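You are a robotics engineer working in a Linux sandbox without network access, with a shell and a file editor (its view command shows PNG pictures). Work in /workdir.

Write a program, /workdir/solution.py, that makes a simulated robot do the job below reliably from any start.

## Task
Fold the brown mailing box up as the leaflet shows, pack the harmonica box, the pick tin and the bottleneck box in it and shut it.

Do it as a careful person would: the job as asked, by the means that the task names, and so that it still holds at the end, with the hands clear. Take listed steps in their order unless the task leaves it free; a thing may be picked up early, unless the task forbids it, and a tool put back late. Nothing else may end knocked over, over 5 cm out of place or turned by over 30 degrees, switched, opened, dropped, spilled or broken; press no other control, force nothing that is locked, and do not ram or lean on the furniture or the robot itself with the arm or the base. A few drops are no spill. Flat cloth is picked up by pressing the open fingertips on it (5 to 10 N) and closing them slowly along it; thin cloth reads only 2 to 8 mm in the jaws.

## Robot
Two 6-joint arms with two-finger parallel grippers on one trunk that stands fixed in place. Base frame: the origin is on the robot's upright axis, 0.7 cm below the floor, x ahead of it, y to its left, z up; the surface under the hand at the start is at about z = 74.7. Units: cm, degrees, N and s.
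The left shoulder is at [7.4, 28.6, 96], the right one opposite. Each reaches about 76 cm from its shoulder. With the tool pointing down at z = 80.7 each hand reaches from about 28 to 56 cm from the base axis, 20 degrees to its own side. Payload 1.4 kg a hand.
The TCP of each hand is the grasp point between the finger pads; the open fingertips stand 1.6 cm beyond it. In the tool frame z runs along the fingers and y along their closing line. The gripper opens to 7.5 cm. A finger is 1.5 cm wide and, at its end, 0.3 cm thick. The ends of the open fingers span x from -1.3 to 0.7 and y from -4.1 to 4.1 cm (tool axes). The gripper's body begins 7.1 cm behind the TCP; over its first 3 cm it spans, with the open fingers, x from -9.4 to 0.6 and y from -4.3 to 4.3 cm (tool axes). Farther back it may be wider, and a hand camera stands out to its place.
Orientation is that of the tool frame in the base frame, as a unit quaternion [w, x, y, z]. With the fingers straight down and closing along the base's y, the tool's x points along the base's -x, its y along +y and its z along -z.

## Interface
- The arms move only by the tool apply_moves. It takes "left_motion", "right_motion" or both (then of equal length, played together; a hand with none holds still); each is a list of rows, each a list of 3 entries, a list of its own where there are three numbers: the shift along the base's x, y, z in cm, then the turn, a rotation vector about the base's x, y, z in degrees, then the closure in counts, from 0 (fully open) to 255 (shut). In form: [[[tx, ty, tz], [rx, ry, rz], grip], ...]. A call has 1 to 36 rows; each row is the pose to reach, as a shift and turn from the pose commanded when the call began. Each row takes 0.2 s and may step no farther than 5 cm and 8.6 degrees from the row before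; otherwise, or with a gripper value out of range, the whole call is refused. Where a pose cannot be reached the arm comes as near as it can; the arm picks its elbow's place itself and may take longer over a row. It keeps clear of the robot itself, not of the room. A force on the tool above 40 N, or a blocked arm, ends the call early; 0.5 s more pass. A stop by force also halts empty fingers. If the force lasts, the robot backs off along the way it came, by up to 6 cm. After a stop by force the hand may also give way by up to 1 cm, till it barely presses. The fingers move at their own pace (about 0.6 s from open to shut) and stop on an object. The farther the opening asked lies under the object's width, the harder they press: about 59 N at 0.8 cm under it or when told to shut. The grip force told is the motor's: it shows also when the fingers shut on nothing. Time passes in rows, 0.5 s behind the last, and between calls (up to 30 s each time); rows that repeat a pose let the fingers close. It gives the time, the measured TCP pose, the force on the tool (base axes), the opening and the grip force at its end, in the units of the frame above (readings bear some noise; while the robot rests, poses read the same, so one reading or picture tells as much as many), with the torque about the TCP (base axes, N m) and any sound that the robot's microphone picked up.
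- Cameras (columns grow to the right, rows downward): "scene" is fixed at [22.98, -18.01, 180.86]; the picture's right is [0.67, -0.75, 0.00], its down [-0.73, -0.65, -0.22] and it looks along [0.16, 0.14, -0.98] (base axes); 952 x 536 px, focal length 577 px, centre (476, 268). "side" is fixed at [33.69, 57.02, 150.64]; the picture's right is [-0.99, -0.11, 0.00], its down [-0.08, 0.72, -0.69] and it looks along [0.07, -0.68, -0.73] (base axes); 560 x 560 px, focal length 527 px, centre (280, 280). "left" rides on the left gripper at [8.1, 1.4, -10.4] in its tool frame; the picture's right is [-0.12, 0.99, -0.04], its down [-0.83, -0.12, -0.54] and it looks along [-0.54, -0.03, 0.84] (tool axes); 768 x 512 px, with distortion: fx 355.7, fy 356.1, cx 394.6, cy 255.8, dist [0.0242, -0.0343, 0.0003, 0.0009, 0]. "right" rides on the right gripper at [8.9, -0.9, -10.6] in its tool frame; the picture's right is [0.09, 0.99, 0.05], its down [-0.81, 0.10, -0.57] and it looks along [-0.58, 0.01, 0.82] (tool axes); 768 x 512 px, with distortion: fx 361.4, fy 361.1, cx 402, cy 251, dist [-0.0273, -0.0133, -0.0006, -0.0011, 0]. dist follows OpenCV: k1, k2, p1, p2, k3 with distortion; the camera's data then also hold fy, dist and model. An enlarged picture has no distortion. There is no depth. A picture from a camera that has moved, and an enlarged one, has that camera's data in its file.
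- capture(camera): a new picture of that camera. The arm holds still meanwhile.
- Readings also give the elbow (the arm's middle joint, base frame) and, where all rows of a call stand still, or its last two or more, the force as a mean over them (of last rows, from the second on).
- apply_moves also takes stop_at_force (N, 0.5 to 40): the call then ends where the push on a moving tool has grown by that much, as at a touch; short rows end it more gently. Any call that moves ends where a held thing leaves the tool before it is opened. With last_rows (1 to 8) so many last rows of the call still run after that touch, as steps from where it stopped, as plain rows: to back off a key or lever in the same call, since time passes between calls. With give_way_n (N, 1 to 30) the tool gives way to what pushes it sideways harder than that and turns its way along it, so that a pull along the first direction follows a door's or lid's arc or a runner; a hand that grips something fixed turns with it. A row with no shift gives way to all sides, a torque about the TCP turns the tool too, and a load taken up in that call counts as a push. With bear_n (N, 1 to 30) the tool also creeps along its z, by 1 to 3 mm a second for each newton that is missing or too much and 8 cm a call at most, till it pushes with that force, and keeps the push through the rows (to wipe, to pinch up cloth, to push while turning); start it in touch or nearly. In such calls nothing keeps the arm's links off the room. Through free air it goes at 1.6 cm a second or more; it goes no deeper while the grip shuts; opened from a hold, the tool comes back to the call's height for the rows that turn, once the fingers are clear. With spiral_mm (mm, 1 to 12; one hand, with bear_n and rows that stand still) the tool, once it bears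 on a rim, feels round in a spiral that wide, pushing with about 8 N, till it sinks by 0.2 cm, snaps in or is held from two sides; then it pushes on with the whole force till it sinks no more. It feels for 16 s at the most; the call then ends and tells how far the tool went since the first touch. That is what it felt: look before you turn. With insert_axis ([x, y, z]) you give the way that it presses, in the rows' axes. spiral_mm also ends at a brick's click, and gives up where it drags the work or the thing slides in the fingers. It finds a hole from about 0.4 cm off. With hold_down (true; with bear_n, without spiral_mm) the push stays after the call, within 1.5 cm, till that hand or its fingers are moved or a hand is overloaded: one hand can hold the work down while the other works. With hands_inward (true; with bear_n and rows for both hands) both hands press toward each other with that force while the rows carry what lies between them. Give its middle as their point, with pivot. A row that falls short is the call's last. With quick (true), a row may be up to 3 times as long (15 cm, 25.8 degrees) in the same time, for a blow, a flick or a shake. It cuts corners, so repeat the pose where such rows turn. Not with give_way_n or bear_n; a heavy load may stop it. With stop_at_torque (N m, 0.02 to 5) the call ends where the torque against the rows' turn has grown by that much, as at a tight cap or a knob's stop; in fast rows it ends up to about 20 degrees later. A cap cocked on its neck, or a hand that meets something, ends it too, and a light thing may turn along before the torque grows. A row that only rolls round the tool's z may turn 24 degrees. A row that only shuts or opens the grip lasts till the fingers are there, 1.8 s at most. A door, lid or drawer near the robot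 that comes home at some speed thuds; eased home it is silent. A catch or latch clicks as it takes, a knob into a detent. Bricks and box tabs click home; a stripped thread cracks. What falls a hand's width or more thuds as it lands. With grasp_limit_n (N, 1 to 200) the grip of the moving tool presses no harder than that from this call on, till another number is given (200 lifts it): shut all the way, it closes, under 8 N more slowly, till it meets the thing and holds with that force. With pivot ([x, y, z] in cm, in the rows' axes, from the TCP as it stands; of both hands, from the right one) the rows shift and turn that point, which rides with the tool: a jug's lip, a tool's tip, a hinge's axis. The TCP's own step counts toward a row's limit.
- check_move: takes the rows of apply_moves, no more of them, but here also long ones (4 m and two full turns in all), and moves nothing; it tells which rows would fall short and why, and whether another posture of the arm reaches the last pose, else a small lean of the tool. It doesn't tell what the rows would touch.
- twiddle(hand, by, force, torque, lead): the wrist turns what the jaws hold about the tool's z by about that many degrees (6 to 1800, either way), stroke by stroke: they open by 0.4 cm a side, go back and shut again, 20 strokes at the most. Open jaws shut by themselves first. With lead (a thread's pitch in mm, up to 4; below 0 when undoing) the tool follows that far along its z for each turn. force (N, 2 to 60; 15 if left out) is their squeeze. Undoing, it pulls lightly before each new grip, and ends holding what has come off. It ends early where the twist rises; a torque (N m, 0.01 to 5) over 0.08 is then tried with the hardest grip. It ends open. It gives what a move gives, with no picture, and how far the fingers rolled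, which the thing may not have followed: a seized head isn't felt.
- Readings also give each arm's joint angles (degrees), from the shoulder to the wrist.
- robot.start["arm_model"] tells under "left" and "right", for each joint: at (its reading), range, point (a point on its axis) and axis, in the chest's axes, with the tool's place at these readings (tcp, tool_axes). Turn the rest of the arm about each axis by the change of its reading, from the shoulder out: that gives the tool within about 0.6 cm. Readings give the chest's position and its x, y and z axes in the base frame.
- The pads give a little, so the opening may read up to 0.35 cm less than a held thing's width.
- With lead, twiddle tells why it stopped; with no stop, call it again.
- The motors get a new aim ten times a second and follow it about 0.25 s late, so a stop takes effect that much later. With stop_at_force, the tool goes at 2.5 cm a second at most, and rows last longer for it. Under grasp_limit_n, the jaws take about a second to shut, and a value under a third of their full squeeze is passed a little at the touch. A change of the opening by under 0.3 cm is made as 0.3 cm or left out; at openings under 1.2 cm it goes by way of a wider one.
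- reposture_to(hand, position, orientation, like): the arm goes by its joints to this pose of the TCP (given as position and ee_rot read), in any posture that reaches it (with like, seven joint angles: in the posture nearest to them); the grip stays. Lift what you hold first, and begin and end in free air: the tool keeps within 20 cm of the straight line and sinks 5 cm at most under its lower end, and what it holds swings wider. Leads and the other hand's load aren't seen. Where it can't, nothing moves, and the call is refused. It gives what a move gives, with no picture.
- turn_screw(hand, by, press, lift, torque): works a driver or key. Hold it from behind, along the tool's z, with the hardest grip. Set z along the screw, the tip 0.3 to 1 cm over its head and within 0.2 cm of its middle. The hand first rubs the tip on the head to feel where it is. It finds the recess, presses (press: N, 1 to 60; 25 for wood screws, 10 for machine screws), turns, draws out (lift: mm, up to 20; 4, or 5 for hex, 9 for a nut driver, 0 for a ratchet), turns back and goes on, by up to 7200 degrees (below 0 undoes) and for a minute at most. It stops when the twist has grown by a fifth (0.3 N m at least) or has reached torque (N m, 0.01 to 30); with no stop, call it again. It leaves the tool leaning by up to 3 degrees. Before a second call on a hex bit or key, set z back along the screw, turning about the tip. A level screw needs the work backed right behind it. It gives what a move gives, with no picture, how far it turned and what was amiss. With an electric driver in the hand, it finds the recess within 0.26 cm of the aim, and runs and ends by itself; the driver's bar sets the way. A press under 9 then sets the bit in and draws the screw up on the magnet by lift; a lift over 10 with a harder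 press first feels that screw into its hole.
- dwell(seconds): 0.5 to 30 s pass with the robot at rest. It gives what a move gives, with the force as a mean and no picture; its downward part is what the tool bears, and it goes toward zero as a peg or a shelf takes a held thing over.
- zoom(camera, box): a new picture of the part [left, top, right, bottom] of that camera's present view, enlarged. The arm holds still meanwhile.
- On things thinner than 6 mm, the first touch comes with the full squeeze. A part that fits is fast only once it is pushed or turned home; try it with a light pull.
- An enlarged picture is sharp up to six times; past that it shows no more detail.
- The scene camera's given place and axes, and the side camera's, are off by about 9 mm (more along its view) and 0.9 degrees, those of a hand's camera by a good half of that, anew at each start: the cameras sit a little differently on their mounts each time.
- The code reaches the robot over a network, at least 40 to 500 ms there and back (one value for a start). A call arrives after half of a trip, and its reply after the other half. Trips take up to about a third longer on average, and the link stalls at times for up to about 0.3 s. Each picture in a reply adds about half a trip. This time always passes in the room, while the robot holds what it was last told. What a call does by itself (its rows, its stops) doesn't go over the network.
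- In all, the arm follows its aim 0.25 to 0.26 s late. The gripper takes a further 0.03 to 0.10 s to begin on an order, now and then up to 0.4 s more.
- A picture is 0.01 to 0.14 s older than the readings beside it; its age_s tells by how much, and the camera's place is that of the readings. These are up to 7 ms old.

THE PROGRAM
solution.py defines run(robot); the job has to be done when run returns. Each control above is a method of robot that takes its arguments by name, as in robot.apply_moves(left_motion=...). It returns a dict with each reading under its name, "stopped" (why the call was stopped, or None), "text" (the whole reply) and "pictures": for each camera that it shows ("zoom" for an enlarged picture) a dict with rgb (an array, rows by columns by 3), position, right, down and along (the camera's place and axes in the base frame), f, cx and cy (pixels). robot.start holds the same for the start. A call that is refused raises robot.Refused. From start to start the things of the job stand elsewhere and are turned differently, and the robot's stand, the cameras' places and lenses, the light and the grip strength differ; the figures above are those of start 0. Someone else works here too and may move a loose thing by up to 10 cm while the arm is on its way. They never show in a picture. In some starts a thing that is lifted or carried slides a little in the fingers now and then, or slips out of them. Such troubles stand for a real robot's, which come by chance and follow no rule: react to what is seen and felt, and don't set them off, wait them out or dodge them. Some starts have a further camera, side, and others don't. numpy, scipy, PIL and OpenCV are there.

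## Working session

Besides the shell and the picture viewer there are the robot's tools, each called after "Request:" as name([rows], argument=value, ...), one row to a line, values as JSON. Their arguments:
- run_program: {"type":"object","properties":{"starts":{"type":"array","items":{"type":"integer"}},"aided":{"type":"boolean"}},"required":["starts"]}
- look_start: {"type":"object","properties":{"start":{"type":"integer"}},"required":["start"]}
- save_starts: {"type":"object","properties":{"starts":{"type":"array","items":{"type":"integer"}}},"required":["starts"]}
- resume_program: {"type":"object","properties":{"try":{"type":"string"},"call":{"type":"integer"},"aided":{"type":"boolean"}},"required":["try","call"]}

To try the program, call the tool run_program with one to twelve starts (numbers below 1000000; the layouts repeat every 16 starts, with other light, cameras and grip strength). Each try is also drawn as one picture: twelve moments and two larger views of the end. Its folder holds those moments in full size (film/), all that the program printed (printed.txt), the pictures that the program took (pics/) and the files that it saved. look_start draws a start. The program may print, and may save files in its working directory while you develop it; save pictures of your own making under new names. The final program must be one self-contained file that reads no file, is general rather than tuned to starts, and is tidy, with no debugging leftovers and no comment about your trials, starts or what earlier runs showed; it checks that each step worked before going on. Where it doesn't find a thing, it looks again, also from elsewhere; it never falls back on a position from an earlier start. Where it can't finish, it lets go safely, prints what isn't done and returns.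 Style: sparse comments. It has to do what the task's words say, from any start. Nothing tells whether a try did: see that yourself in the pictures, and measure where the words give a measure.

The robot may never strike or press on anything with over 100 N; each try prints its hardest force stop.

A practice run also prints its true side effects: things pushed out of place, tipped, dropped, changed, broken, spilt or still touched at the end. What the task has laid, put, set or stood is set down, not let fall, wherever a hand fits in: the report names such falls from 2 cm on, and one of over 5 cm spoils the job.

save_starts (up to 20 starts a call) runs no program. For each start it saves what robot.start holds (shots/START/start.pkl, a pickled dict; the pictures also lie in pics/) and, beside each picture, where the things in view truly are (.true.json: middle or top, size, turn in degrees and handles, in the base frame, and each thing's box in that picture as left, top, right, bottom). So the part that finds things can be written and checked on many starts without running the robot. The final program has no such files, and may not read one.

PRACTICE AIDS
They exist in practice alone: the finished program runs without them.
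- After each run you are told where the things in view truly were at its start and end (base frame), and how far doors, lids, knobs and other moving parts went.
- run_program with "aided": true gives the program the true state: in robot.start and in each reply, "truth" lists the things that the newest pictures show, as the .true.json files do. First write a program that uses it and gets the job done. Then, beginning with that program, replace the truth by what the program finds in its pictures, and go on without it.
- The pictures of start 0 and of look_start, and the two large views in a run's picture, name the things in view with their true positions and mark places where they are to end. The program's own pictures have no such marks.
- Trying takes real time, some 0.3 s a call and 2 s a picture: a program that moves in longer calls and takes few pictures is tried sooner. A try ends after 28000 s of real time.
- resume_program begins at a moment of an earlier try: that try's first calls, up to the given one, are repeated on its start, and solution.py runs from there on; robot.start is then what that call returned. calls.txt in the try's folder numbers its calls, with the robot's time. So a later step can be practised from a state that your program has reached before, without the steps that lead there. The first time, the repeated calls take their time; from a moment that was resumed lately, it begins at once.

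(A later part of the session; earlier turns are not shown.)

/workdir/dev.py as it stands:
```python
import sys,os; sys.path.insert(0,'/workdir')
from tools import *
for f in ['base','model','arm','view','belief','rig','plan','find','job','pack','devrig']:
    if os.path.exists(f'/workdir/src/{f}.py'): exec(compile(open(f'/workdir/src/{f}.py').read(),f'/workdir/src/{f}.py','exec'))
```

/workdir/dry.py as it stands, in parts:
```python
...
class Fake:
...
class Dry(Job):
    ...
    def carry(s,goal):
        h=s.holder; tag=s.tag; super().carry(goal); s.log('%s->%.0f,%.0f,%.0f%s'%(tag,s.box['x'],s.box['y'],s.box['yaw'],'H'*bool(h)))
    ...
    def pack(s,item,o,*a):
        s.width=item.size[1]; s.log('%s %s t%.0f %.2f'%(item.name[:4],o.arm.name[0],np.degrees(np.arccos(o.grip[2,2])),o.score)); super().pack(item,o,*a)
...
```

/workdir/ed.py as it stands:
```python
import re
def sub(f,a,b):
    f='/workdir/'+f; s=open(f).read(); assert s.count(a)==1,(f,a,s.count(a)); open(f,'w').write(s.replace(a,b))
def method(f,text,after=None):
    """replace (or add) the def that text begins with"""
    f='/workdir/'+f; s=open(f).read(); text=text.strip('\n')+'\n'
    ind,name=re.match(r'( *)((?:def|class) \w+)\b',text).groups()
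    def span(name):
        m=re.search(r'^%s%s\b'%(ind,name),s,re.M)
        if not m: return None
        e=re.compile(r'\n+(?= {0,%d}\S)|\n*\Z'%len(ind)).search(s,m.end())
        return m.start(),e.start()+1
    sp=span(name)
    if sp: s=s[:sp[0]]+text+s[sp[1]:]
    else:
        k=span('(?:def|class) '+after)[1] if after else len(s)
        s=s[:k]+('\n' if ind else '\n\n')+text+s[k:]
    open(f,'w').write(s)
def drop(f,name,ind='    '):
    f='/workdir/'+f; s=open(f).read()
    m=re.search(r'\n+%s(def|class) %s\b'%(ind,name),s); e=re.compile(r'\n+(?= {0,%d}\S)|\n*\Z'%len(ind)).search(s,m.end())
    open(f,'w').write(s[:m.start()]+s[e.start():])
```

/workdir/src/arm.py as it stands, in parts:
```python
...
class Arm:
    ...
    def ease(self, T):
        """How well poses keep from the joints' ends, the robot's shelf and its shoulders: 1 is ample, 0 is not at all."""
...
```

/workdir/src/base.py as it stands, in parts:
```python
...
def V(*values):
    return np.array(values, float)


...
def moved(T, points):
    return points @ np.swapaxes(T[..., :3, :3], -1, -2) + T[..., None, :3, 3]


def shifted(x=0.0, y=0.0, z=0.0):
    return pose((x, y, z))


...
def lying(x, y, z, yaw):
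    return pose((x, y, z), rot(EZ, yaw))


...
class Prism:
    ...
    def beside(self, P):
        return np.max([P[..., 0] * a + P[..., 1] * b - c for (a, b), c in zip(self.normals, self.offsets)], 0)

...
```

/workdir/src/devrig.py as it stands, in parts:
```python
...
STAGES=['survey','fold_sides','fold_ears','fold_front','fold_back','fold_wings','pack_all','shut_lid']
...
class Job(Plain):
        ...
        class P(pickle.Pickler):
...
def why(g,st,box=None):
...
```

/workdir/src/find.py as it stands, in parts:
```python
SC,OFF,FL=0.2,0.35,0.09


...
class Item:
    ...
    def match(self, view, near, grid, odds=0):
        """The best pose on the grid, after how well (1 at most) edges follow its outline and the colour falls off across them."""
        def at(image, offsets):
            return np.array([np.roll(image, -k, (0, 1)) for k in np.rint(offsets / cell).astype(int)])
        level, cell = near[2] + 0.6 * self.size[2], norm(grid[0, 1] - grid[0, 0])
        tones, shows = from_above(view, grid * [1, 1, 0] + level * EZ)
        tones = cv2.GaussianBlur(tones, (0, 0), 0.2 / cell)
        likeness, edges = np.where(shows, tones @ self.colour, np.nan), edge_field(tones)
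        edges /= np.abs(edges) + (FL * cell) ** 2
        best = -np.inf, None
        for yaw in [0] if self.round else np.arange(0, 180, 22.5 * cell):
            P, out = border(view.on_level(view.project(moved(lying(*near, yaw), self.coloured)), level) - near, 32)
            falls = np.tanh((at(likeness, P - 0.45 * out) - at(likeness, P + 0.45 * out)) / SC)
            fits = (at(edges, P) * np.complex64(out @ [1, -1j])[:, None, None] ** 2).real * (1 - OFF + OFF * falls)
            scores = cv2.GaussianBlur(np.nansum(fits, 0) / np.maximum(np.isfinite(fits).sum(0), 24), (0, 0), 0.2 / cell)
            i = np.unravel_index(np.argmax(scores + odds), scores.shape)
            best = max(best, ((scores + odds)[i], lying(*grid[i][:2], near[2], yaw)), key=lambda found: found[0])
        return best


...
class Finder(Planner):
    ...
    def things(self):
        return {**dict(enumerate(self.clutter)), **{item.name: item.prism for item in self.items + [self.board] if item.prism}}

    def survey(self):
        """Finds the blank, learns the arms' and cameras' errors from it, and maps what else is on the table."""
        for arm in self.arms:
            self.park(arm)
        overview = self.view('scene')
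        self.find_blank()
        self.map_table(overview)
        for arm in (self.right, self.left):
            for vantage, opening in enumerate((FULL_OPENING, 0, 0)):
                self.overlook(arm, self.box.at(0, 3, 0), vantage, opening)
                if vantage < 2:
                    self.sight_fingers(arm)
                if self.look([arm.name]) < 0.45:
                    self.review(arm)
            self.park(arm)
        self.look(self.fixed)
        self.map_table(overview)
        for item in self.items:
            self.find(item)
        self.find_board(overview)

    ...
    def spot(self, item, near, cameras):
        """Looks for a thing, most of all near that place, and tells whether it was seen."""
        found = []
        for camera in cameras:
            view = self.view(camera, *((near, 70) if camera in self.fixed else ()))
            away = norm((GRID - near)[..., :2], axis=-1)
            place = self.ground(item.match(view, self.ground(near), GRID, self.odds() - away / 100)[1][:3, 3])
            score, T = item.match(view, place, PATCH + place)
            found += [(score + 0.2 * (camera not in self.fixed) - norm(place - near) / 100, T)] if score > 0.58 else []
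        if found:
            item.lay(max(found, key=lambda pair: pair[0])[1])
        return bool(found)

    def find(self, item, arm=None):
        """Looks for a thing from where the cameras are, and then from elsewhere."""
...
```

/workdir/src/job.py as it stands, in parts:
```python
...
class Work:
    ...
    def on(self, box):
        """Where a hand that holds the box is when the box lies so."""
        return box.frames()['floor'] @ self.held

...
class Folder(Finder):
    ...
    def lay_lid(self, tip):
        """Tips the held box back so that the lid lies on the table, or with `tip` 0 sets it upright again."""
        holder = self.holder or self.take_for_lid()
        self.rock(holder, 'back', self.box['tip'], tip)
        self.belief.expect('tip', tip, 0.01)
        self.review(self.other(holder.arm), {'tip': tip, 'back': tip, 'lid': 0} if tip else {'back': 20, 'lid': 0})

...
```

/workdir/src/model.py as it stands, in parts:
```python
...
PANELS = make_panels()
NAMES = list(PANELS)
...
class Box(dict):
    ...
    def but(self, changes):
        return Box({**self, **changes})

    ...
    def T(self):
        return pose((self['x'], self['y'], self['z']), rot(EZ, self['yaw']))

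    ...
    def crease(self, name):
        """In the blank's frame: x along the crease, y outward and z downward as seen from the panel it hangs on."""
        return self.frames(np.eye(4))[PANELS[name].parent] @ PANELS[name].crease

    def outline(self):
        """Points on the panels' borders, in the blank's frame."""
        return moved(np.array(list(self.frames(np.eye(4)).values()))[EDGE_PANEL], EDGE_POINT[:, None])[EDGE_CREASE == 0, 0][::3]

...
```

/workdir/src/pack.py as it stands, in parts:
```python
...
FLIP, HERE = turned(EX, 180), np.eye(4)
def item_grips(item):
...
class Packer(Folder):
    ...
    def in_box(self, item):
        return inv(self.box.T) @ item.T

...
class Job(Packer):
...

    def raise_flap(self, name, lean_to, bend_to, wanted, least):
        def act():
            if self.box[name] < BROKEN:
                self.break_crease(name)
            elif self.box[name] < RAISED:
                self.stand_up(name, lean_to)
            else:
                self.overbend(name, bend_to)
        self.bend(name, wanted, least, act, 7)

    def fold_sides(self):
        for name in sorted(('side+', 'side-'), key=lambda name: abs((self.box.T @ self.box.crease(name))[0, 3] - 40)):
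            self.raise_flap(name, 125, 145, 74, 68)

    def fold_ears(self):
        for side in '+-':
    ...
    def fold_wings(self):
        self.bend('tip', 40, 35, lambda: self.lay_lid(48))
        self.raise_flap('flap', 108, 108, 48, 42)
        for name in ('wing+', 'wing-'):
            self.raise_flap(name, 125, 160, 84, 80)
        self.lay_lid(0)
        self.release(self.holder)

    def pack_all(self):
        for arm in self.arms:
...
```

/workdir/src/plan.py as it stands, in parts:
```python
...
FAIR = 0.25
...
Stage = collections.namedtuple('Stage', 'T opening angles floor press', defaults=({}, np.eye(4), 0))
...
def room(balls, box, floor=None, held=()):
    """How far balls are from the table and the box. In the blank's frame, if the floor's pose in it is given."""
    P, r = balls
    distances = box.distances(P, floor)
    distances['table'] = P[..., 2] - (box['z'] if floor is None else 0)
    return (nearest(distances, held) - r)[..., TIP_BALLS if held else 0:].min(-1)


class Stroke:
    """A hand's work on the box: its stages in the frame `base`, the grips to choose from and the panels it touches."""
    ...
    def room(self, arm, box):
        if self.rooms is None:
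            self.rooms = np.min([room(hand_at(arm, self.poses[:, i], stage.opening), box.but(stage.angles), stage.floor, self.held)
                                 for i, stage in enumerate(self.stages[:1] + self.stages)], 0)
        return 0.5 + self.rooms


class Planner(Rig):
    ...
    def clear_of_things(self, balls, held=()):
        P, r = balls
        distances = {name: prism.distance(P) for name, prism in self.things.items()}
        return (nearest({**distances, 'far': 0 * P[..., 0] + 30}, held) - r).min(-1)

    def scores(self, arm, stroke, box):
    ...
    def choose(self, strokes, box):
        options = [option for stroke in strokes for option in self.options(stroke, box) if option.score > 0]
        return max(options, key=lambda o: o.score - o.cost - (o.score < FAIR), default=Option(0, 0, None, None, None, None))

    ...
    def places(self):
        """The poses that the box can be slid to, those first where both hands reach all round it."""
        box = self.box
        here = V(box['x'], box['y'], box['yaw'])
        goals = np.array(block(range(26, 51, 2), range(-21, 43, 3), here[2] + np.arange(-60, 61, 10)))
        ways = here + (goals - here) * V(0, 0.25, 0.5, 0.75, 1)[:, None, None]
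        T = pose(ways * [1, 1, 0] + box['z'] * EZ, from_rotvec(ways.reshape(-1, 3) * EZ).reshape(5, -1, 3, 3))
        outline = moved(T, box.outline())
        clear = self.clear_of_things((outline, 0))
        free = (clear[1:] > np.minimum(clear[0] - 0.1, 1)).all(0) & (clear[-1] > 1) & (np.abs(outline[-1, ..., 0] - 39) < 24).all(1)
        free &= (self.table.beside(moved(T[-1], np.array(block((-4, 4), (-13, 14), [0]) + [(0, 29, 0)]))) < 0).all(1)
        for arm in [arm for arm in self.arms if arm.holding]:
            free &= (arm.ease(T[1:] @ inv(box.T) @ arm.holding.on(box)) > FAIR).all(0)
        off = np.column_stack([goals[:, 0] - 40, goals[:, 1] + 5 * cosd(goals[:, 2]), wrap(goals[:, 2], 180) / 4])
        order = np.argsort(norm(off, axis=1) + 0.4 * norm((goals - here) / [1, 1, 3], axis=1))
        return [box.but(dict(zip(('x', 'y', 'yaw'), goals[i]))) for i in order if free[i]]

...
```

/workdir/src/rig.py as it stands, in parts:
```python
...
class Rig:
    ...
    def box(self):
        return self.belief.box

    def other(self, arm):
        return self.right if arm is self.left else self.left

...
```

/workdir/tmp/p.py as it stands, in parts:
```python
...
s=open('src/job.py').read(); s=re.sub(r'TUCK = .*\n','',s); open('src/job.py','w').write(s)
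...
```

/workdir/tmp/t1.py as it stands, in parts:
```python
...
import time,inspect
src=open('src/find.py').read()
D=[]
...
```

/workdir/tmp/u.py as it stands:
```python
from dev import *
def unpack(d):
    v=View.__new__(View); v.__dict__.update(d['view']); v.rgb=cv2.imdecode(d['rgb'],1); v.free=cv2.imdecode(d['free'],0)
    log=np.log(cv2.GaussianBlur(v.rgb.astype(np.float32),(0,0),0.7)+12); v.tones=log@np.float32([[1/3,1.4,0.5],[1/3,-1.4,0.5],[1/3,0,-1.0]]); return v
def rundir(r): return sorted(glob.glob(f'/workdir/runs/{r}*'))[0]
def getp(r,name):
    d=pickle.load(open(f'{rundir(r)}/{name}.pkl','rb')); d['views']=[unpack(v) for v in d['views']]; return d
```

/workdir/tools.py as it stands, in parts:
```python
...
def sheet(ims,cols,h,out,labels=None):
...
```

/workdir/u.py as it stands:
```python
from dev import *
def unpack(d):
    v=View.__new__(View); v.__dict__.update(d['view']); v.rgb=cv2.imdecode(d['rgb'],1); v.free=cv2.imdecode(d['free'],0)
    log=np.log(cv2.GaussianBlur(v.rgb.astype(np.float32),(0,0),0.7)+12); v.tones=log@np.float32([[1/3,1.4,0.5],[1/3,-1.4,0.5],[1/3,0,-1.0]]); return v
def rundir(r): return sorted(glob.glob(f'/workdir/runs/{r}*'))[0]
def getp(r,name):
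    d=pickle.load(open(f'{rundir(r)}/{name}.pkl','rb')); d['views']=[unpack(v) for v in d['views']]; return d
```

View /workdir/tmp/v.png

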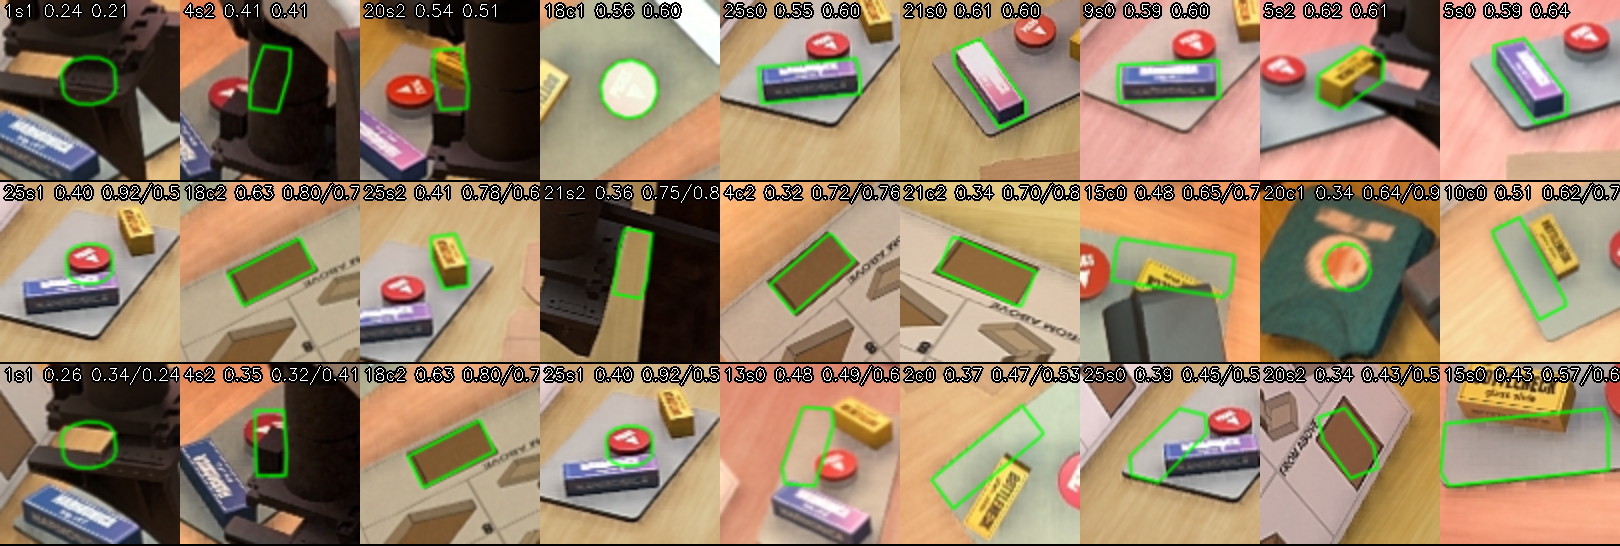

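```bash
cd /workdir && cat > tmp/e.py <<'E'
from ed import *
f='src/find.py'
sub(f,'SC,OFF,FL=0.2,0.35,0.09\n','')
sub(f,'(FL * cell)','(0.09 * cell)'); sub(f,'/ SC)','/ 0.2)'); sub(f,'(1 - OFF + OFF * falls)','(0.65 + 0.35 * falls)')
sub(f,'''        for item in self.items:
            self.find(item)
        self.find_board''','''        for item in sorted(self.items, key=lambda item: not item.round):
            self.find(item)
        self.find_board''')
sub(f,'''            found += [(score + 0.2 * (camera not in self.fixed) - norm(place - near) / 100, T)] if score > 0.58 else []''',
'''            score -= norm(place - near) / 200
            found += [(score + 0.2 * (camera not in self.fixed), T)] if score > 0.54 else []''')
E
./py tmp/e.py; cat >> u.py <<'E'
def topview(g,boxes=(),k=5):
    im=np.full((90*k,130*k,3),255,np.uint8); px=lambda P:np.int32(np.stack([(65-P[...,1])*k,(90-P[...,0])*k],-1))
    G=np.stack(np.meshgrid(90-np.arange(90*k)/k,65-np.arange(130*k)/k,indexing='ij'),-1)
    im[g.table.beside(G)<0]=(200,225,240)
    for p in g.things.values(): im[p.beside(G)<0]=im[p.beside(G)<0]*0.7
    for s in(1,-1): cv2.circle(im,tuple(map(int,px(V(6,30*s)))),52*k,(0,0,0),1); cv2.circle(im,tuple(map(int,px(V(6,30*s)))),3*k,(0,0,0),-1)
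    cv2.rectangle(im,tuple(map(int,px(V(14,41)))),tuple(map(int,px(V(-14,-41)))),(0,0,0))
    for i,b in enumerate(boxes):
        col=[(0,0,255),(0,140,0),(255,0,0),(200,0,200),(0,140,255),(120,120,0),(0,0,0)][i%7]
        for n in (NAMES if i==0 else ['floor','lid']): cv2.polylines(im,[px(moved(b.T,np.c_[PANELS[n].outline,0*PANELS[n].outline[:,0]]))],True,col,1)
    return im
E
cat > tmp/t7.py <<'E'
from u import *
from dry import Fake,Dry
ims=[];ks=[0,1,3,8,11,15]
for k in ks:
    g=Dry(Fake(k)); g.survey(); ims.append(topview(g,[g.box]))
sheet(ims,3,400,'/workdir/tmp/v.png',list(map(str,ks)))
E
./py tmp/t7.py; echo; (./py dry.py 0 1 3 > tmp/a.txt & ./py dry.py 8 11 15 >tmp/b.txt; wait; cat tmp/a.txt tmp/b.txt)
```

```text
at 35,9,156; 
== 0: at 35,9,156; fold_ear BE+->40,6,166; fold_ear BE-->32,3,176; lift_back->38,3,166; break_crease W+->40,15,176H; harm r t30 1.00; pick r t40 0.69; DRAW bott; DRAW bott; DRAW bott; DRAW bott; DRAW bott; bott l t40 0.97; t=615 cpu=18
== 1: at 27,15,173; overbend S-->36,6,173; break_crease S+->38,6,163; fold_ear BE+->36,0,183; raise_back->38,6,173H; break_crease W+->32,0,193H; TIGHT lay_lid -0.40 [-59.  17. 131.   9.   6.  17.]; TIGHT fold_wings -0.74 [-54.  22. 155. -40.  14.  18.]; TIGHT fold_wings -0.78 [-53.  16. 157. -37.  15.  18.]; harm l t40 0.56; pick r t40 0.69; bott r t20 1.00; shut->30,0,203; TIGHT shut -0.32 [ 28.  31. 152. -32. -17.  26.]; t=591 cpu=17
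== 3: at 27,21,-179; overbend S-->32,9,-189; break_crease S+->38,12,-199; fold_ear BE+->44,36,-219; fold_ear BE+->42,30,-209; roll_front->32,9,-189; break_crease FL->30,18,-179H; LOW break_crease W+ 0.00; TROUBLE break_crease W+ Trouble('no hand reaches'); t=405 cpu=11
== 8: at 30,9,169; break_crease S+->38,6,169; break_crease W+->32,-3,189H; TIGHT lay_lid -0.35 [-61.  21. 126.  12.   7.  19.]; TIGHT fold_wings -0.65 [-56.  23. 149. -35.  16.  20.]; TIGHT fold_wings -0.65 [-55.  17. 152. -32.  17.  20.]; harm r t30 0.93; pick r t40 0.69; bott r t20 1.00; t=533 cpu=10
== 11: at 25,19,-179; overbend S-->36,6,-179; break_crease S+->38,9,-199; fold_ear BE+->34,3,-169; roll_front->36,3,-179; raise_back->40,9,-189H; break_crease W+->30,3,-159H; TIGHT lay_lid -0.43 [-62.  14. 129.  18.   1.   7.]; TIGHT fold_wings -1.45 [-60.  15. 161. -43.   5.   8.]; TIGHT fold_wings -1.44 [-59.   8. 164. -38.   6.   8.]; TIGHT pack_all -0.65 [-58. -19. 162.  -8.   6.   9.]; pick r t40 0.69; harm l t30 0.55; bott r t23 0.82; shut->34,6,-159; t=589 cpu=18
== 15: at 29,8,176; break_crease S+->38,6,166; fold_ear BE-->38,3,176; break_crease W+->30,-6,196H; TIGHT lay_lid -0.56 [-68.  28. 110.  24.   1.   7.]; TIGHT fold_wings -1.40 [-66.  24. 144. -34.   4.   7.]; TIGHT fold_wings -1.37 [-66.  19. 147. -32.   4.   7.]; harm l t32 0.29; pick r t40 0.65; bott r t12 0.61; shut->36,-3,196; t=593 cpu=13Traceback (most recent call last):
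  File "/workdir/tmp/t7.py", line 5, in <module>
    g=Dry(Fake(k)); g.survey(); ims.append(topview(g,[g.box]))
                                           ^^^^^^^
NameError: name 'topview' is not defined
```

View /workdir/tmp/v.png

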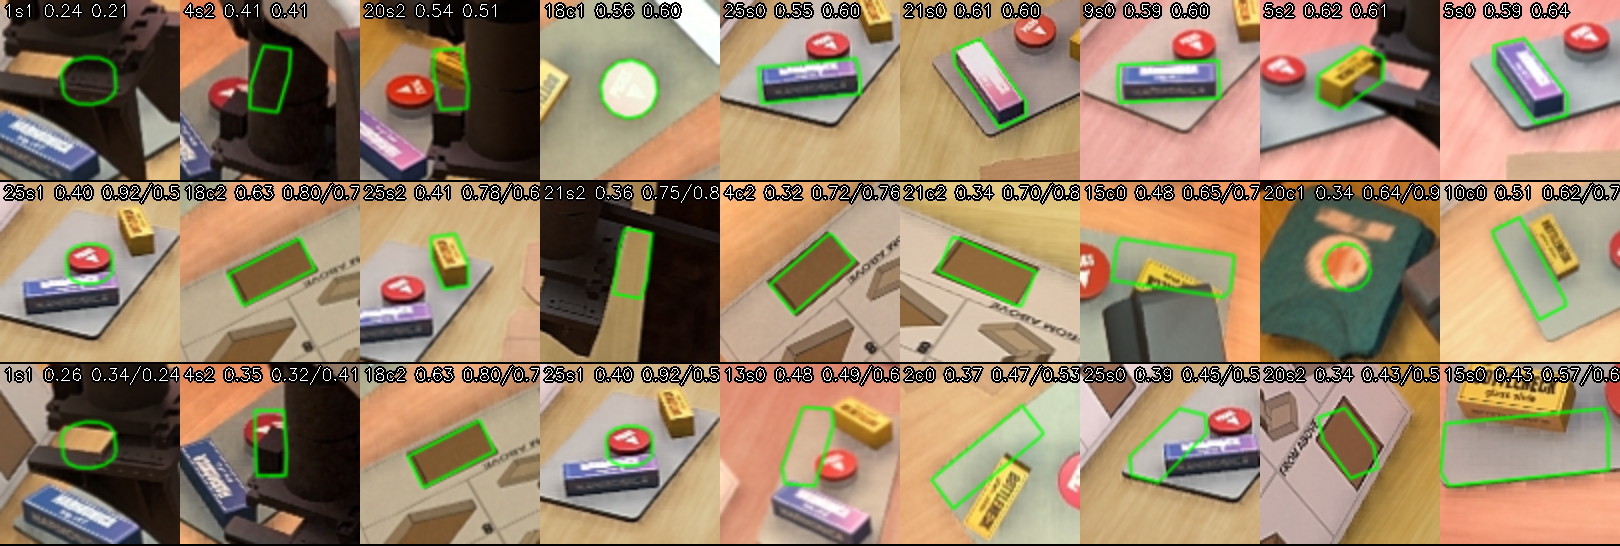

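```bash
cd /workdir && rm tmp/u.py; sed -i 's/ks=.*/ks=range(16)/; s/sheet(ims,3,400/sheet(ims,4,290/' tmp/t7.py; ./py tmp/t7.py >/dev/null
```

```text
(no output)
```

View /workdir/tmp/v.png

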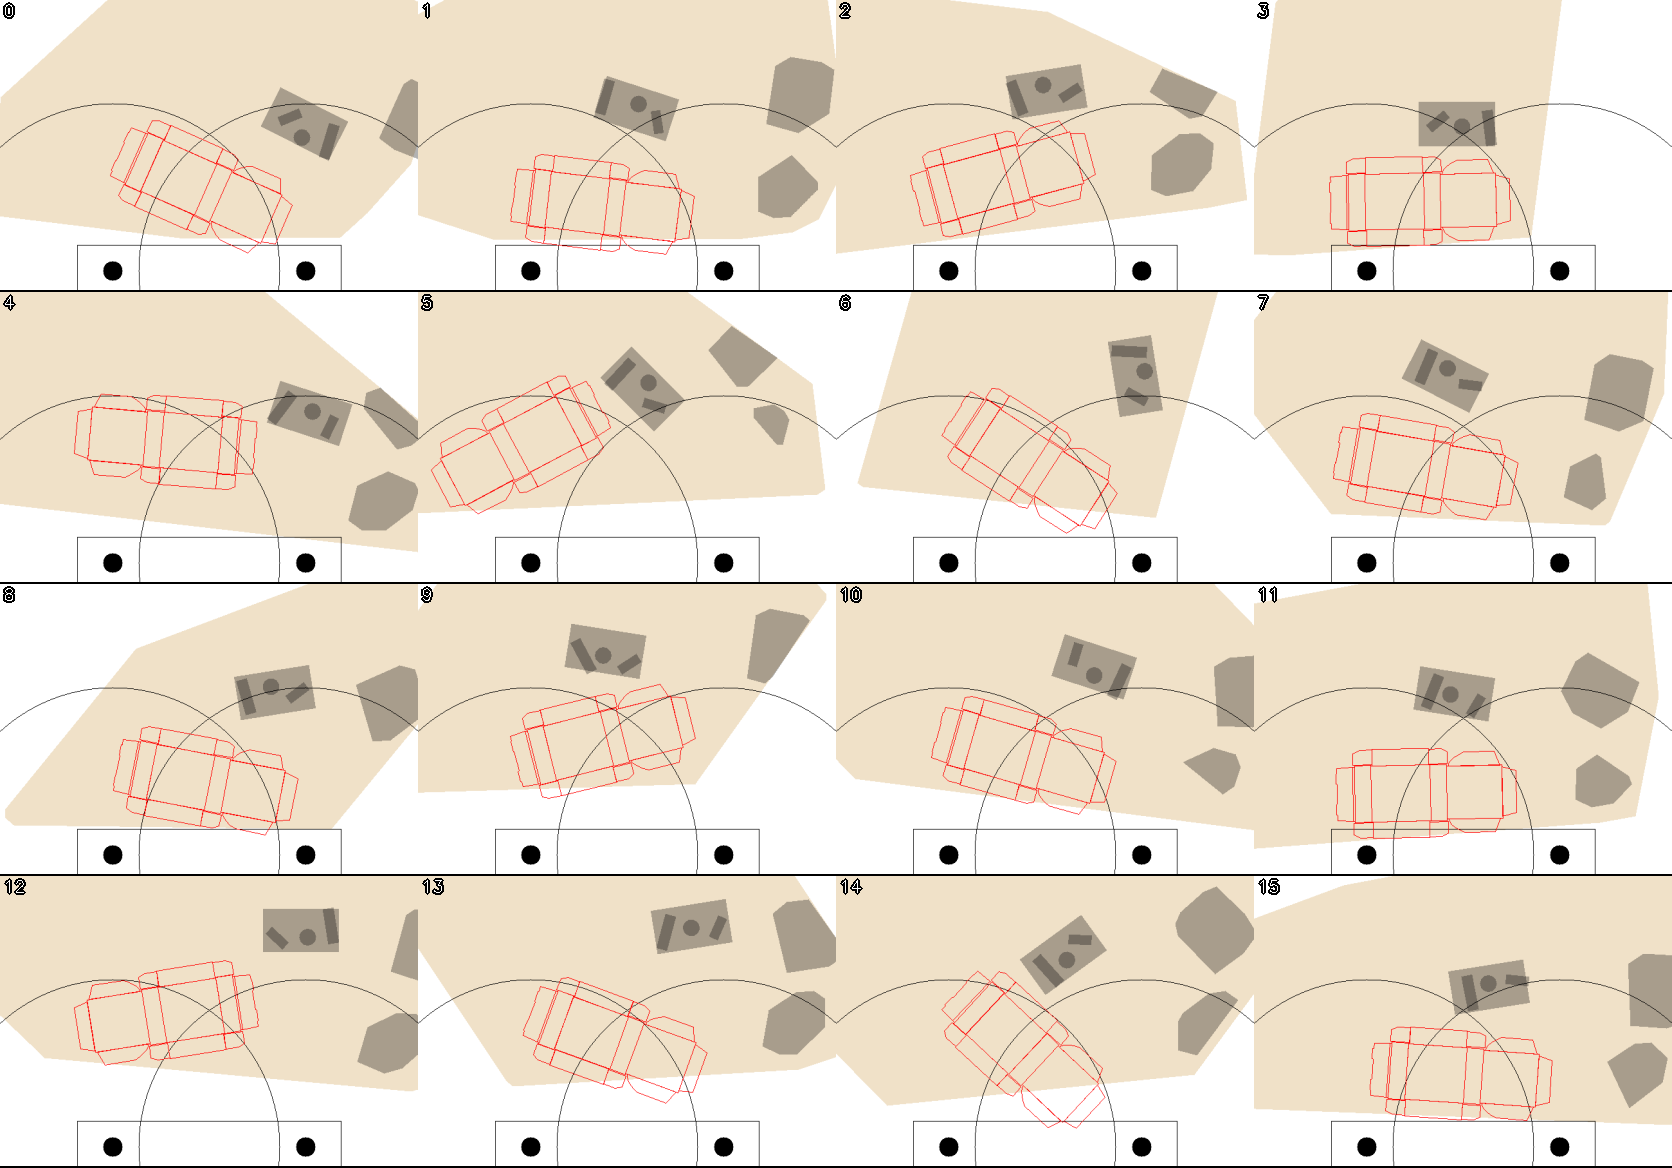

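```bash
cd /workdir && cat > tmp/t7.py <<'E'
from u import *
from dry import Fake,Dry
class D(Dry):
    def begin(s,*st):
        if s.tag==sys.argv[2]:
            h=s.holder; print('\nhold',h.arm.name,h.held[:3,3],h.held[:3,2],h.held[:3,0]); a=s.other(h.arm); b=s.box
            for yaw in(160,180,200):
                print(yaw,' y=',list(range(30,-13,-6)))
                for x in range(44,25,-3):
                    r=[]
                    for y in range(30,-13,-6):
                        B=b.but(dict(x=x,y=y,yaw=yaw)); e=a.ease(B.T@st[0].poses).min(1); e=np.minimum(e,st[0].room(a,B)).max(); sc=s.scores(a,st[0],B).max(); h.arm.holding=None; s0=s.scores(a,st[0],B).max(); h.arm.holding=h
                        r.append(''.join('-' if v<=0 else str(min(9,int(v*10))) for v in(e,s0,sc,h.arm.ease(h.on(B)),s.clear_of_things((moved(B.T,B.outline()),0))/2)))
                    print(x,*r)
            sys.exit()
        return super().begin(*st)
g=D(Fake(int(sys.argv[1])))
for n in STAGES: getattr(g,n)()
E
./py tmp/t7.py 3 'break_crease W+' > tmp/a.txt & ./py tmp/t7.py 15 'break_crease W+'; wait; cat tmp/a.txt
```

```text
at 29,8,176; break_crease S+->38,6,166; fold_ear BE-->38,3,176; 
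hold left [ 8.71 -2.6   1.95] [-0.02  0.71 -0.71] [-0.02 -0.71 -0.71]
160  y= [30, 24, 18, 12, 6, 0, -6, -12]
44 97391 9929- 9919- 9909- 9909- 99193 99398 99--5
41 22-99 33-95 32-98 32-98 32-99 32-99 32-99 32--0
38 ---99 ---99 ---99 ---99 ---99 ---99 ---99 -----
35 ---99 ---99 ---99 ---99 ---99 ---99 ---99 ---31
32 ---29 ---29 ---29 ---29 ---29 ---29 ---29 ---25
29 ----9 ----9 ----9 ----9 ----9 ----9 ----9 ----8
26 ----9 ----9 ----9 ----9 ----9 ----9 ----9 ----9
180  y= [30, 24, 18, 12, 6, 0, -6, -12]
44 0009- 9999- 9999- 9999- 9999- 9999- 999-- 993-2
41 9999- 9999- 9999- 9999- 9989- 9989- 998-1 993-6
38 9449- 9559- 9749- 9839- 9839- 98390 95439 932--
35 0--9- 00-9- 00-91 00-96 00-99 0--99 0--99 1----
32 ---59 ---59 ---59 ---59 ---59 ---59 ---59 -----
29 ----9 ----9 ----9 ----9 ----9 ----9 ----9 -----
26 ----9 ----9 ----9 ----9 ----9 ----9 ----9 -----
200  y= [30, 24, 18, 12, 6, 0, -6, -12]
44 ---9- ---90 ---90 ---9- ---9- 00--- 66--- 44---
41 ---9- ---9- ---9- ---9- 00-9- 7721- 993-- 990--
38 ---90 ---9- ---9- 2229- 6649- 9979- 996-- 93--2
35 ---90 0009- 6649- 8869- 9999- 9999- 996-- 94--6
32 ---90 3339- 9989- 9999- 9999- 9999- 999-1 961-6
29 22230 9333- 9553- 9553- 9553- 98634 99629 931-2
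26 2---9 2---- 5---3 6---8 6---9 622-9 633-9 6----
at 27,21,-179; overbend S-->32,9,-189; break_crease S+->38,12,-199; fold_ear BE+->44,36,-219; fold_ear BE+->42,30,-209; roll_front->32,9,-189; break_crease FL->30,18,-179H; 
hold left [-8.71  0.    1.95] [ 0.02  0.71 -0.71] [ 0.02 -0.71 -0.71]
160  y= [30, 24, 18, 12, 6, 0, -6, -12]
44 9839- 9939- 9925- 991-- 992-- 99--0 9---9 9---9
41 22-9- 33-9- 33-9- 32-1- 32--- 32--3 3---9 3---9
38 ---99 ---99 ---98 ---99 ----9 ----9 ----9 ----9
35 ---99 ---99 ---99 ---99 ---39 ----9 ----9 ----9
32 ---99 ---99 ---99 ---99 ---99 ----9 ----9 ----9
29 ---99 ---99 ---99 ---99 ---99 ----9 ----9 ----9
26 ---99 ---99 ---99 ---99 ---99 ---79 ----9 ----9
180  y= [30, 24, 18, 12, 6, 0, -6, -12]
44 1119- 9994- 999-- 999-- 999-- 997-- 9---9 9---9
41 9999- 9999- 9997- 999-- 998-- 985-- 9---9 9---9
38 9559- 9669- 9849- 9855- 982-- 921-- 9---9 9---9
35 0009- 0009- 0009- 0009- 00--- 0---5 0---9 1---9
32 ---91 ---91 ---91 ---91 ---97 ----9 ----9 ----9
29 ---99 ---99 ---99 ---99 ---99 ----9 ----9 ----9
26 ---99 ---99 ---99 ---99 ---99 ---79 ----9 ----9
200  y= [30, 24, 18, 12, 6, 0, -6, -12]
44 ---1- ----- ----- ----- ----- 1---- 7---9 5---9
41 ---90 ---9- ---2- ----- 1---- 8---- 9---9 9---9
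38 ---9- ---9- ---9- 3333- 766-- 9---- 9---9 9---9
35 ---9- 1119- 7339- 8889- 999-- 9---- 9---8 9---9
32 ---9- 4449- 9999- 9999- 9999- 9---0 9---9 9---9
29 3339- 9339- 9669- 9559- 9669- 9--26 9---9 9---9
26 2--9- 2--9- 5--9- 6--9- 6--90 6--99 6---9 6---9
```

```bash
cd /workdir && cat > tmp/e.py <<'E'
from ed import *
sub('src/plan.py','''            free &= (arm.ease(T[1:] @ inv(box.T) @ arm.holding.on(box)) > FAIR).all(0)
''','''            free &= (arm.ease(T[1:] @ inv(box.T) @ arm.holding.on(box)) > FAIR).all(0)
            free &= arm.ease(T[-1] @ arm.holding.held @ shifted(z=-5)) > 0
''')
f='src/pack.py'
method(f,'''
    def fold_sides(self):
        for name in self.handier_first('side'):
            self.raise_flap(name, 125, 145, 74, 68)
''')
method(f,'''
    def handier_first(self, kind):
        return sorted((kind + '+', kind + '-'), key=lambda name: abs((self.box.T @ self.box.crease(name))[0, 3] - 41))
''',after='raise_flap')
sub(f,"for name in ('wing+', 'wing-'):","for name in self.handier_first('wing'):")
sub(f,'''        self.lay_lid(0)
''','''        self.lay_lid(0)
        for place in self.places()[:1]:
            self.carry(place)
''')
E
./py tmp/e.py; cat > dd <<'E'
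#!/bin/bash
cd /workdir; a=(); b=(); i=0; for k in "$@"; do if ((i++%2)); then b+=($k); else a+=($k); fi; done
./py dry.py "${a[@]}" > tmp/a.txt & ./py dry.py "${b[@]}" > tmp/b.txt; wait; cat tmp/a.txt tmp/b.txt | sort -k2 -n | sed 's/break_crease/bc/g; s/fold_ear //g; s/fold_wings/end/g'
E
chmod +x dd; ./dd $(seq 0 15)
```

```text
== 0: at 35,9,156; BE+->40,6,166; BE-->32,3,176; lift_back->38,3,166; bc W+->42,12,176H; end->40,6,176H; harm r t10 1.00; pick r t15 0.53; DRAW bott; DRAW bott; DRAW bott; DRAW bott; DRAW bott; DRAW bott; bott r t16 0.54; t=629 cpu=16
== 1: at 27,15,173; overbend S-->36,6,173; bc S+->38,6,163; BE+->36,0,183; raise_back->38,6,173H; bc W+->38,9,183H; end->38,9,183H; harm l t32 0.94; pick r t30 0.63; bott r t20 1.00; t=598 cpu=15
== 2: at 33,21,-165; bc S+->40,6,-175; BE-->36,6,-175; raise_back->38,12,-165H; stand_up W+->40,9,-175H; end->40,6,-175H; harm l t32 1.00; DRAW bott; DRAW bott; bott l t32 0.71; DRAW pick; pick l t46 0.42; LOW shut 0.00; TROUBLE shut Trouble('no hand reaches'); t=573 cpu=17
== 3: at 27,21,-179; overbend S-->32,9,-189; bc S+->38,12,-199; BE+->44,36,-219; BE+->42,30,-209; roll_front->32,9,-189; bc FL->30,18,-179H; bc W-->38,9,-199H; bc W+->28,12,-159H; end->34,6,-179H; harm r t20 0.98; pick r t40 0.69; bott l t20 1.00; t=636 cpu=15
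== 4: at 43,6,-5; lift_back->40,-3,-5; end->40,-3,-5H; harm r t20 1.00; pick r t15 0.75; bott r t10 1.00; t=553 cpu=10
== 5: at 46,26,28; FE+->32,3,-2; FE-->40,-6,-2; BE+->38,-3,-2; end->40,-6,-2H; harm l t41 1.00; bott r t30 1.00; pick r t40 0.67; t=576 cpu=13
== 6: at 42,11,147; FE-->40,6,167; BE-->38,3,177; bc W+->42,6,177H; end->40,6,177H; pick r t40 0.92; bott r t30 1.00; DRAW harm; DRAW harm; DRAW harm; harm r t23 0.75; t=614 cpu=14
== 7: at 37,19,170; BE+->40,6,180; BE-->38,3,190; raise_back->38,9,200H; bc FL->40,6,180H; end->40,6,180H; harm l t41 0.94; bott r t41 0.40; pick l t46 0.47; shut->36,3,210; t=584 cpu=17
== 8: at 30,9,169; bc S+->38,6,169; bc W+->36,6,189H; end->40,6,179H; harm r t20 1.00; pick r t40 0.69; DRAW bott; bott r t20 1.00; t=554 cpu=11
== 9: at 40,15,-166; bc S+->42,9,-166; BE-->40,3,-186; bc FL->40,6,-176H; bc W+->42,6,-176H; end->40,6,-176H; DRAW bott; bott l t41 1.00; DRAW harm; DRAW harm; harm l t23 1.00; DRAW pick; pick l t40 0.67; t=595 cpu=18
== 10: at 39,14,164; BE-->40,3,174; bc W+->40,6,184H; end->40,6,184H; pick r t40 0.99; DRAW harm; harm r t20 1.00; DRAW bott; DRAW bott; bott r t32 0.63; t=588 cpu=13
== 11: at 25,19,-179; overbend S-->36,6,-179; bc S+->38,9,-199; BE+->34,3,-169; roll_front->36,3,-179; raise_back->40,9,-189H; bc W+->36,9,-169H; end->36,6,-179H; harm l t32 0.35; pick l t40 0.84; bott l t30 1.00; shut->36,6,-169; t=576 cpu=18
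== 12: at 48,6,9; bc S+->40,-6,-1; BE+->38,-3,-1; bc W-->42,-3,-11H; stand_up W-->46,-3,-1H; end->40,-6,-1H; pick r t46 0.41; bott r t51 0.35; DRAW harm; harm r t50 0.61; t=579 cpu=14
== 13: at 41,11,160; bc S-->40,6,180; BE-->38,3,180; raise_back->40,6,180H; bc W+->40,6,190H; end->40,6,180H; DRAW harm; harm r t51 0.53; DRAW pick; pick r t46 0.28; DRAW bott; DRAW bott; bott r t32 0.55; t=621 cpu=18
== 14: at 41,12,137; FE-->40,6,177; BE-->40,3,177; raise_back->40,6,187H; end->40,6,187H; pick r t46 0.25; DRAW harm; harm r t32 0.62; DRAW bott; DRAW bott; bott r t41 0.34; t=641 cpu=16
== 15: at 29,8,176; bc S+->38,6,166; BE-->38,3,176; bc W+->38,0,186H; end->38,3,176H; harm l t40 0.68; pick r t30 0.49; bott r t23 0.82; t=583 cpu=13
```

```bash
cd /workdir && cat > tmp/t7.py <<'E'
from u import *
from dry import Fake,Dry
d=lambda v:'-' if v<=0 else str(min(9,int(v*10)))
class D(Dry):
    def begin(s,*st):
        if s.tag=='shut':
            b=s.box; print(); why(s,st[0]); why(s,st[0].helper)
            print('y=',list(range(18,-7,-3)))
            for x in range(46,31,-2):
                r=[]
                for yaw in(170,180,190,205):
                  for y in range(18,-7,-3):
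                    B=b.but(dict(x=x,y=y,yaw=yaw)); r.append(d(s.scores(s.right,st[0],B).max())+d(s.scores(s.left,st[0].helper,B).max())+d(s.choose(st,B).score))
                  r.append('|')
                print(x,*r)
            sys.exit()
        return super().begin(*st)
    def draw(s,item):
        if s.robot.k: return super().draw(item)
        print(); ways=item_grips(item); print(item.T.round(2),s.mirrors)
        stroke=lambda T,opening,back_off:Stroke(T @ FLIP, [Stage(shifted(z=-7.5), opening), Stage(HERE, opening)], ways, [item.name, 'board', 'floor'], back_off)
        show=lambda n,sc:print(n,' '.join(''.join(map(d,r)) for r in sc.reshape(3,2,8,3).max(0).transpose(0,2,1).reshape(-1,8)))
        for a in s.arms:
            show(a.name[0]+' take ',s.scores(a,stroke(s.in_box(item),4.8,3),s.box))
            for mx,my in s.mirrors:
              for yaw in range(0,360,30): show('   %4d'%yaw,s.scores(a,stroke(lying(3.5*mx,-2.9*my,.3,yaw),4.2,0),s.box))
        sys.exit()
g=D(Fake(int(sys.argv[1])))
for n in STAGES: getattr(g,n)()
E
./py tmp/t7.py 2 > tmp/a.txt & ./py tmp/t7.py 0; wait; cat tmp/a.txt
```

```text
at 35,9,156; fold_ear BE+->40,6,166; fold_ear BE-->32,3,176; lift_back->38,3,166; break_crease W+->42,12,176H; fold_wings->40,6,176H; harm r t10 1.00; pick r t15 0.53; 
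[[ -0.37  -0.93   0.    53.7 ]
 [  0.93  -0.37   0.   -25.1 ]
 [  0.     0.     1.    75.59]
 [  0.     0.     0.     1.  ]] [(-1, 1)]
l take  -------- -------- -------- -------- -------- --------
      0 ---8984- --499972 ---89984 -------- -------- --------
     30 ---472-- --2991-- ---563-- -0------ -------- --------
     60 ---496-- --2797-- ---433-- -2421--- -6999970 -259765-
     90 ---0---- --22---- ---3---- --355520 -7999993 -2789994
    120 -------- -------- -------- ---4467- --289993 --576775
    150 -------- -------- -------- ---563-- --29911- --6790--
    180 -------- -------- -------- ---8984- --499972 ---89984
    210 -0------ -------- -------- ---472-- --2991-- ---563--
    240 -2421--- -6999970 -259765- ---496-- --2797-- ---433--
    270 --355520 -7999993 -2789994 ---0---- --22---- ---3----
    300 ---4467- --289993 --576775 -------- -------- --------
    330 ---563-- --29911- --6790-- -------- -------- --------
r take  -------- --390--- 9997---- ----0--- --13---- --------
      0 ------51 ----198- ---7996- -------- -------- --------
     30 ----10-- ----91-- ----63-- -------- -------- --------
     60 ----940- ----673- ----672- -------- -------- --------
     90 ---5996- ----594- -----32- -------- -------- --------
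    120 --277520 ------1- -------- -------- -------- --541---
    150 -0863--- -------- -------- -------- -------- --579---
    180 -------- -------- -------- ------51 ----198- ---7996-
    210 -------- -------- -------- ----10-- ----91-- ----63--
    240 -------- -------- -------- ----940- ----673- ----672-
    270 -------- -------- -------- ---5996- ----594- -----32-
    300 -------- -------- --541--- --277520 ------1- --------
    330 -------- -------- --579--- -0863--- -------- --------
at 33,21,-165; break_crease S+->40,6,-175; fold_ear BE-->36,6,-175; raise_back->38,12,-165H; stand_up W+->40,9,-175H; fold_wings->40,6,-175H; harm l t32 1.00; DRAW bott; DRAW bott; bott l t32 0.71; DRAW pick; pick l t46 0.42; 
  why left x-2 t40 ease [-10.4  -9.7  -6.6  -2.9  -0.3  -0.1  -0.1  -0.2  -0.2  -0.2] room [ 1.6  0.4 -0.6 -0.6 -0.4  0.2  0.8  0.7  0.6  0.5] things [-1.4 -1.4  3.9  9.7  9.2  5.3  2.6  2.2  2.2  2.2] q [-74.  91.  14. 112. -47. 102.]
  why right x0 t-10 ease [-0.1  0.7  0.4  0.6  1.   1.8  2.5  2.4  2.4  2.5] room [4.1 1.9 1.7 0.8 1.  2.7 2.1 1.3 1.2 1.2] things [ 0.2 -0.2  4.6 10.4 10.1  6.1  3.1  2.5  2.4  2.4] q [-10.  63.  57.  86. -39. -29.]
  why left x0 t-10 ease [3.7 3.3 3.3 3.3 3.3 3.3 2.9 4.7 4.1 3.3] room [8.3 4.8 4.8 4.8 4.8 3.6 1.2 5.6 5.2 3.2] things [3.7 1.6 1.6 1.6 1.6 1.6 2.2 7.1 5.4 2.7] q [ -6.  27. 125.   6.  36. -22.]
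  why right x3 t-40 ease [-0.2 -0.6 -0.6 -0.6 -0.6 -0.6 -1.3 -0.7 -0.5 -0.4] room [ 1.4 -0.6 -0.6 -0.6 -0.6 -0.6  0.7  2.4  2.3  0.4] things [3.2 1.6 1.6 1.6 1.6 1.6 2.4 7.4 5.9 2.9] q [  74.   91.   14.   96.   51. -116.]
y= [18, 15, 12, 9, 6, 3, 0, -3, -6]
46 393 292 -9- 393 -9- -9- -9- -9- -9- | 999 696 494 797 -9- -9- -9- -9- -9- | 999 999 999 999 191 -6- -8- -9- -7- | 999 999 999 494 -9- -6- -5- -5- -5- |
44 -9- 191 -9- -9- -9- -9- -9- -9- -9- | 190 292 -9- 292 -8- -5- -8- -6- -5- | 999 595 393 696 -9- -9- -5- -5- -5- | 999 999 999 695 -9- -8- -7- -5- -5- |
42 191 492 -9- 191 -9- -8- -7- -4- -5- | 090 493 -9- 090 -9- -9- -7- -7- -5- | -9- 393 -9- 494 -9- -8- -7- -6- -5- | 999 595 494 494 -9- -8- -7- -6- -5- |
40 191 493 -9- -9- -9- -9- -7- -7- -5- | 191 493 -9- -9- -9- -9- -7- -7- -5- | 191 393 -9- 291 -9- -8- -7- -7- -5- | -9- 393 -9- 393 -9- -9- -7- -7- -6- |
38 -9- 191 -9- -9- -9- -9- -7- -7- -5- | 090 493 -9- -9- -9- -9- -7- -7- -5- | 191 493 -9- 090 -9- -9- -7- -7- -7- | -9- 190 -9- 292 -9- -8- -8- -8- -8- |
36 -9- 494 292 -9- -9- -8- -7- -7- -6- | -9- 190 -9- 191 -9- -9- -8- -8- -9- | -9- 494 -9- 090 -9- -9- -9- -9- -9- | 291 393 -9- 190 -9- -8- -7- -9- -9- |
34 393 595 696 -9- -9- -9- -8- -8- -9- | 290 696 595 090 -9- -9- -9- -9- -9- | -9- 290 090 -9- -9- -9- -9- -9- -9- | 393 191 -9- 090 -9- -9- -8- -8- -8- |
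32 595 797 494 -9- -9- -9- -9- -9- -9- | 797 999 696 -9- -9- -9- -9- -9- -9- | 393 796 696 -9- -9- -9- -9- -9- -9- | -9- -9- -9- -9- -9- -9- -9- -9- -9- |
```

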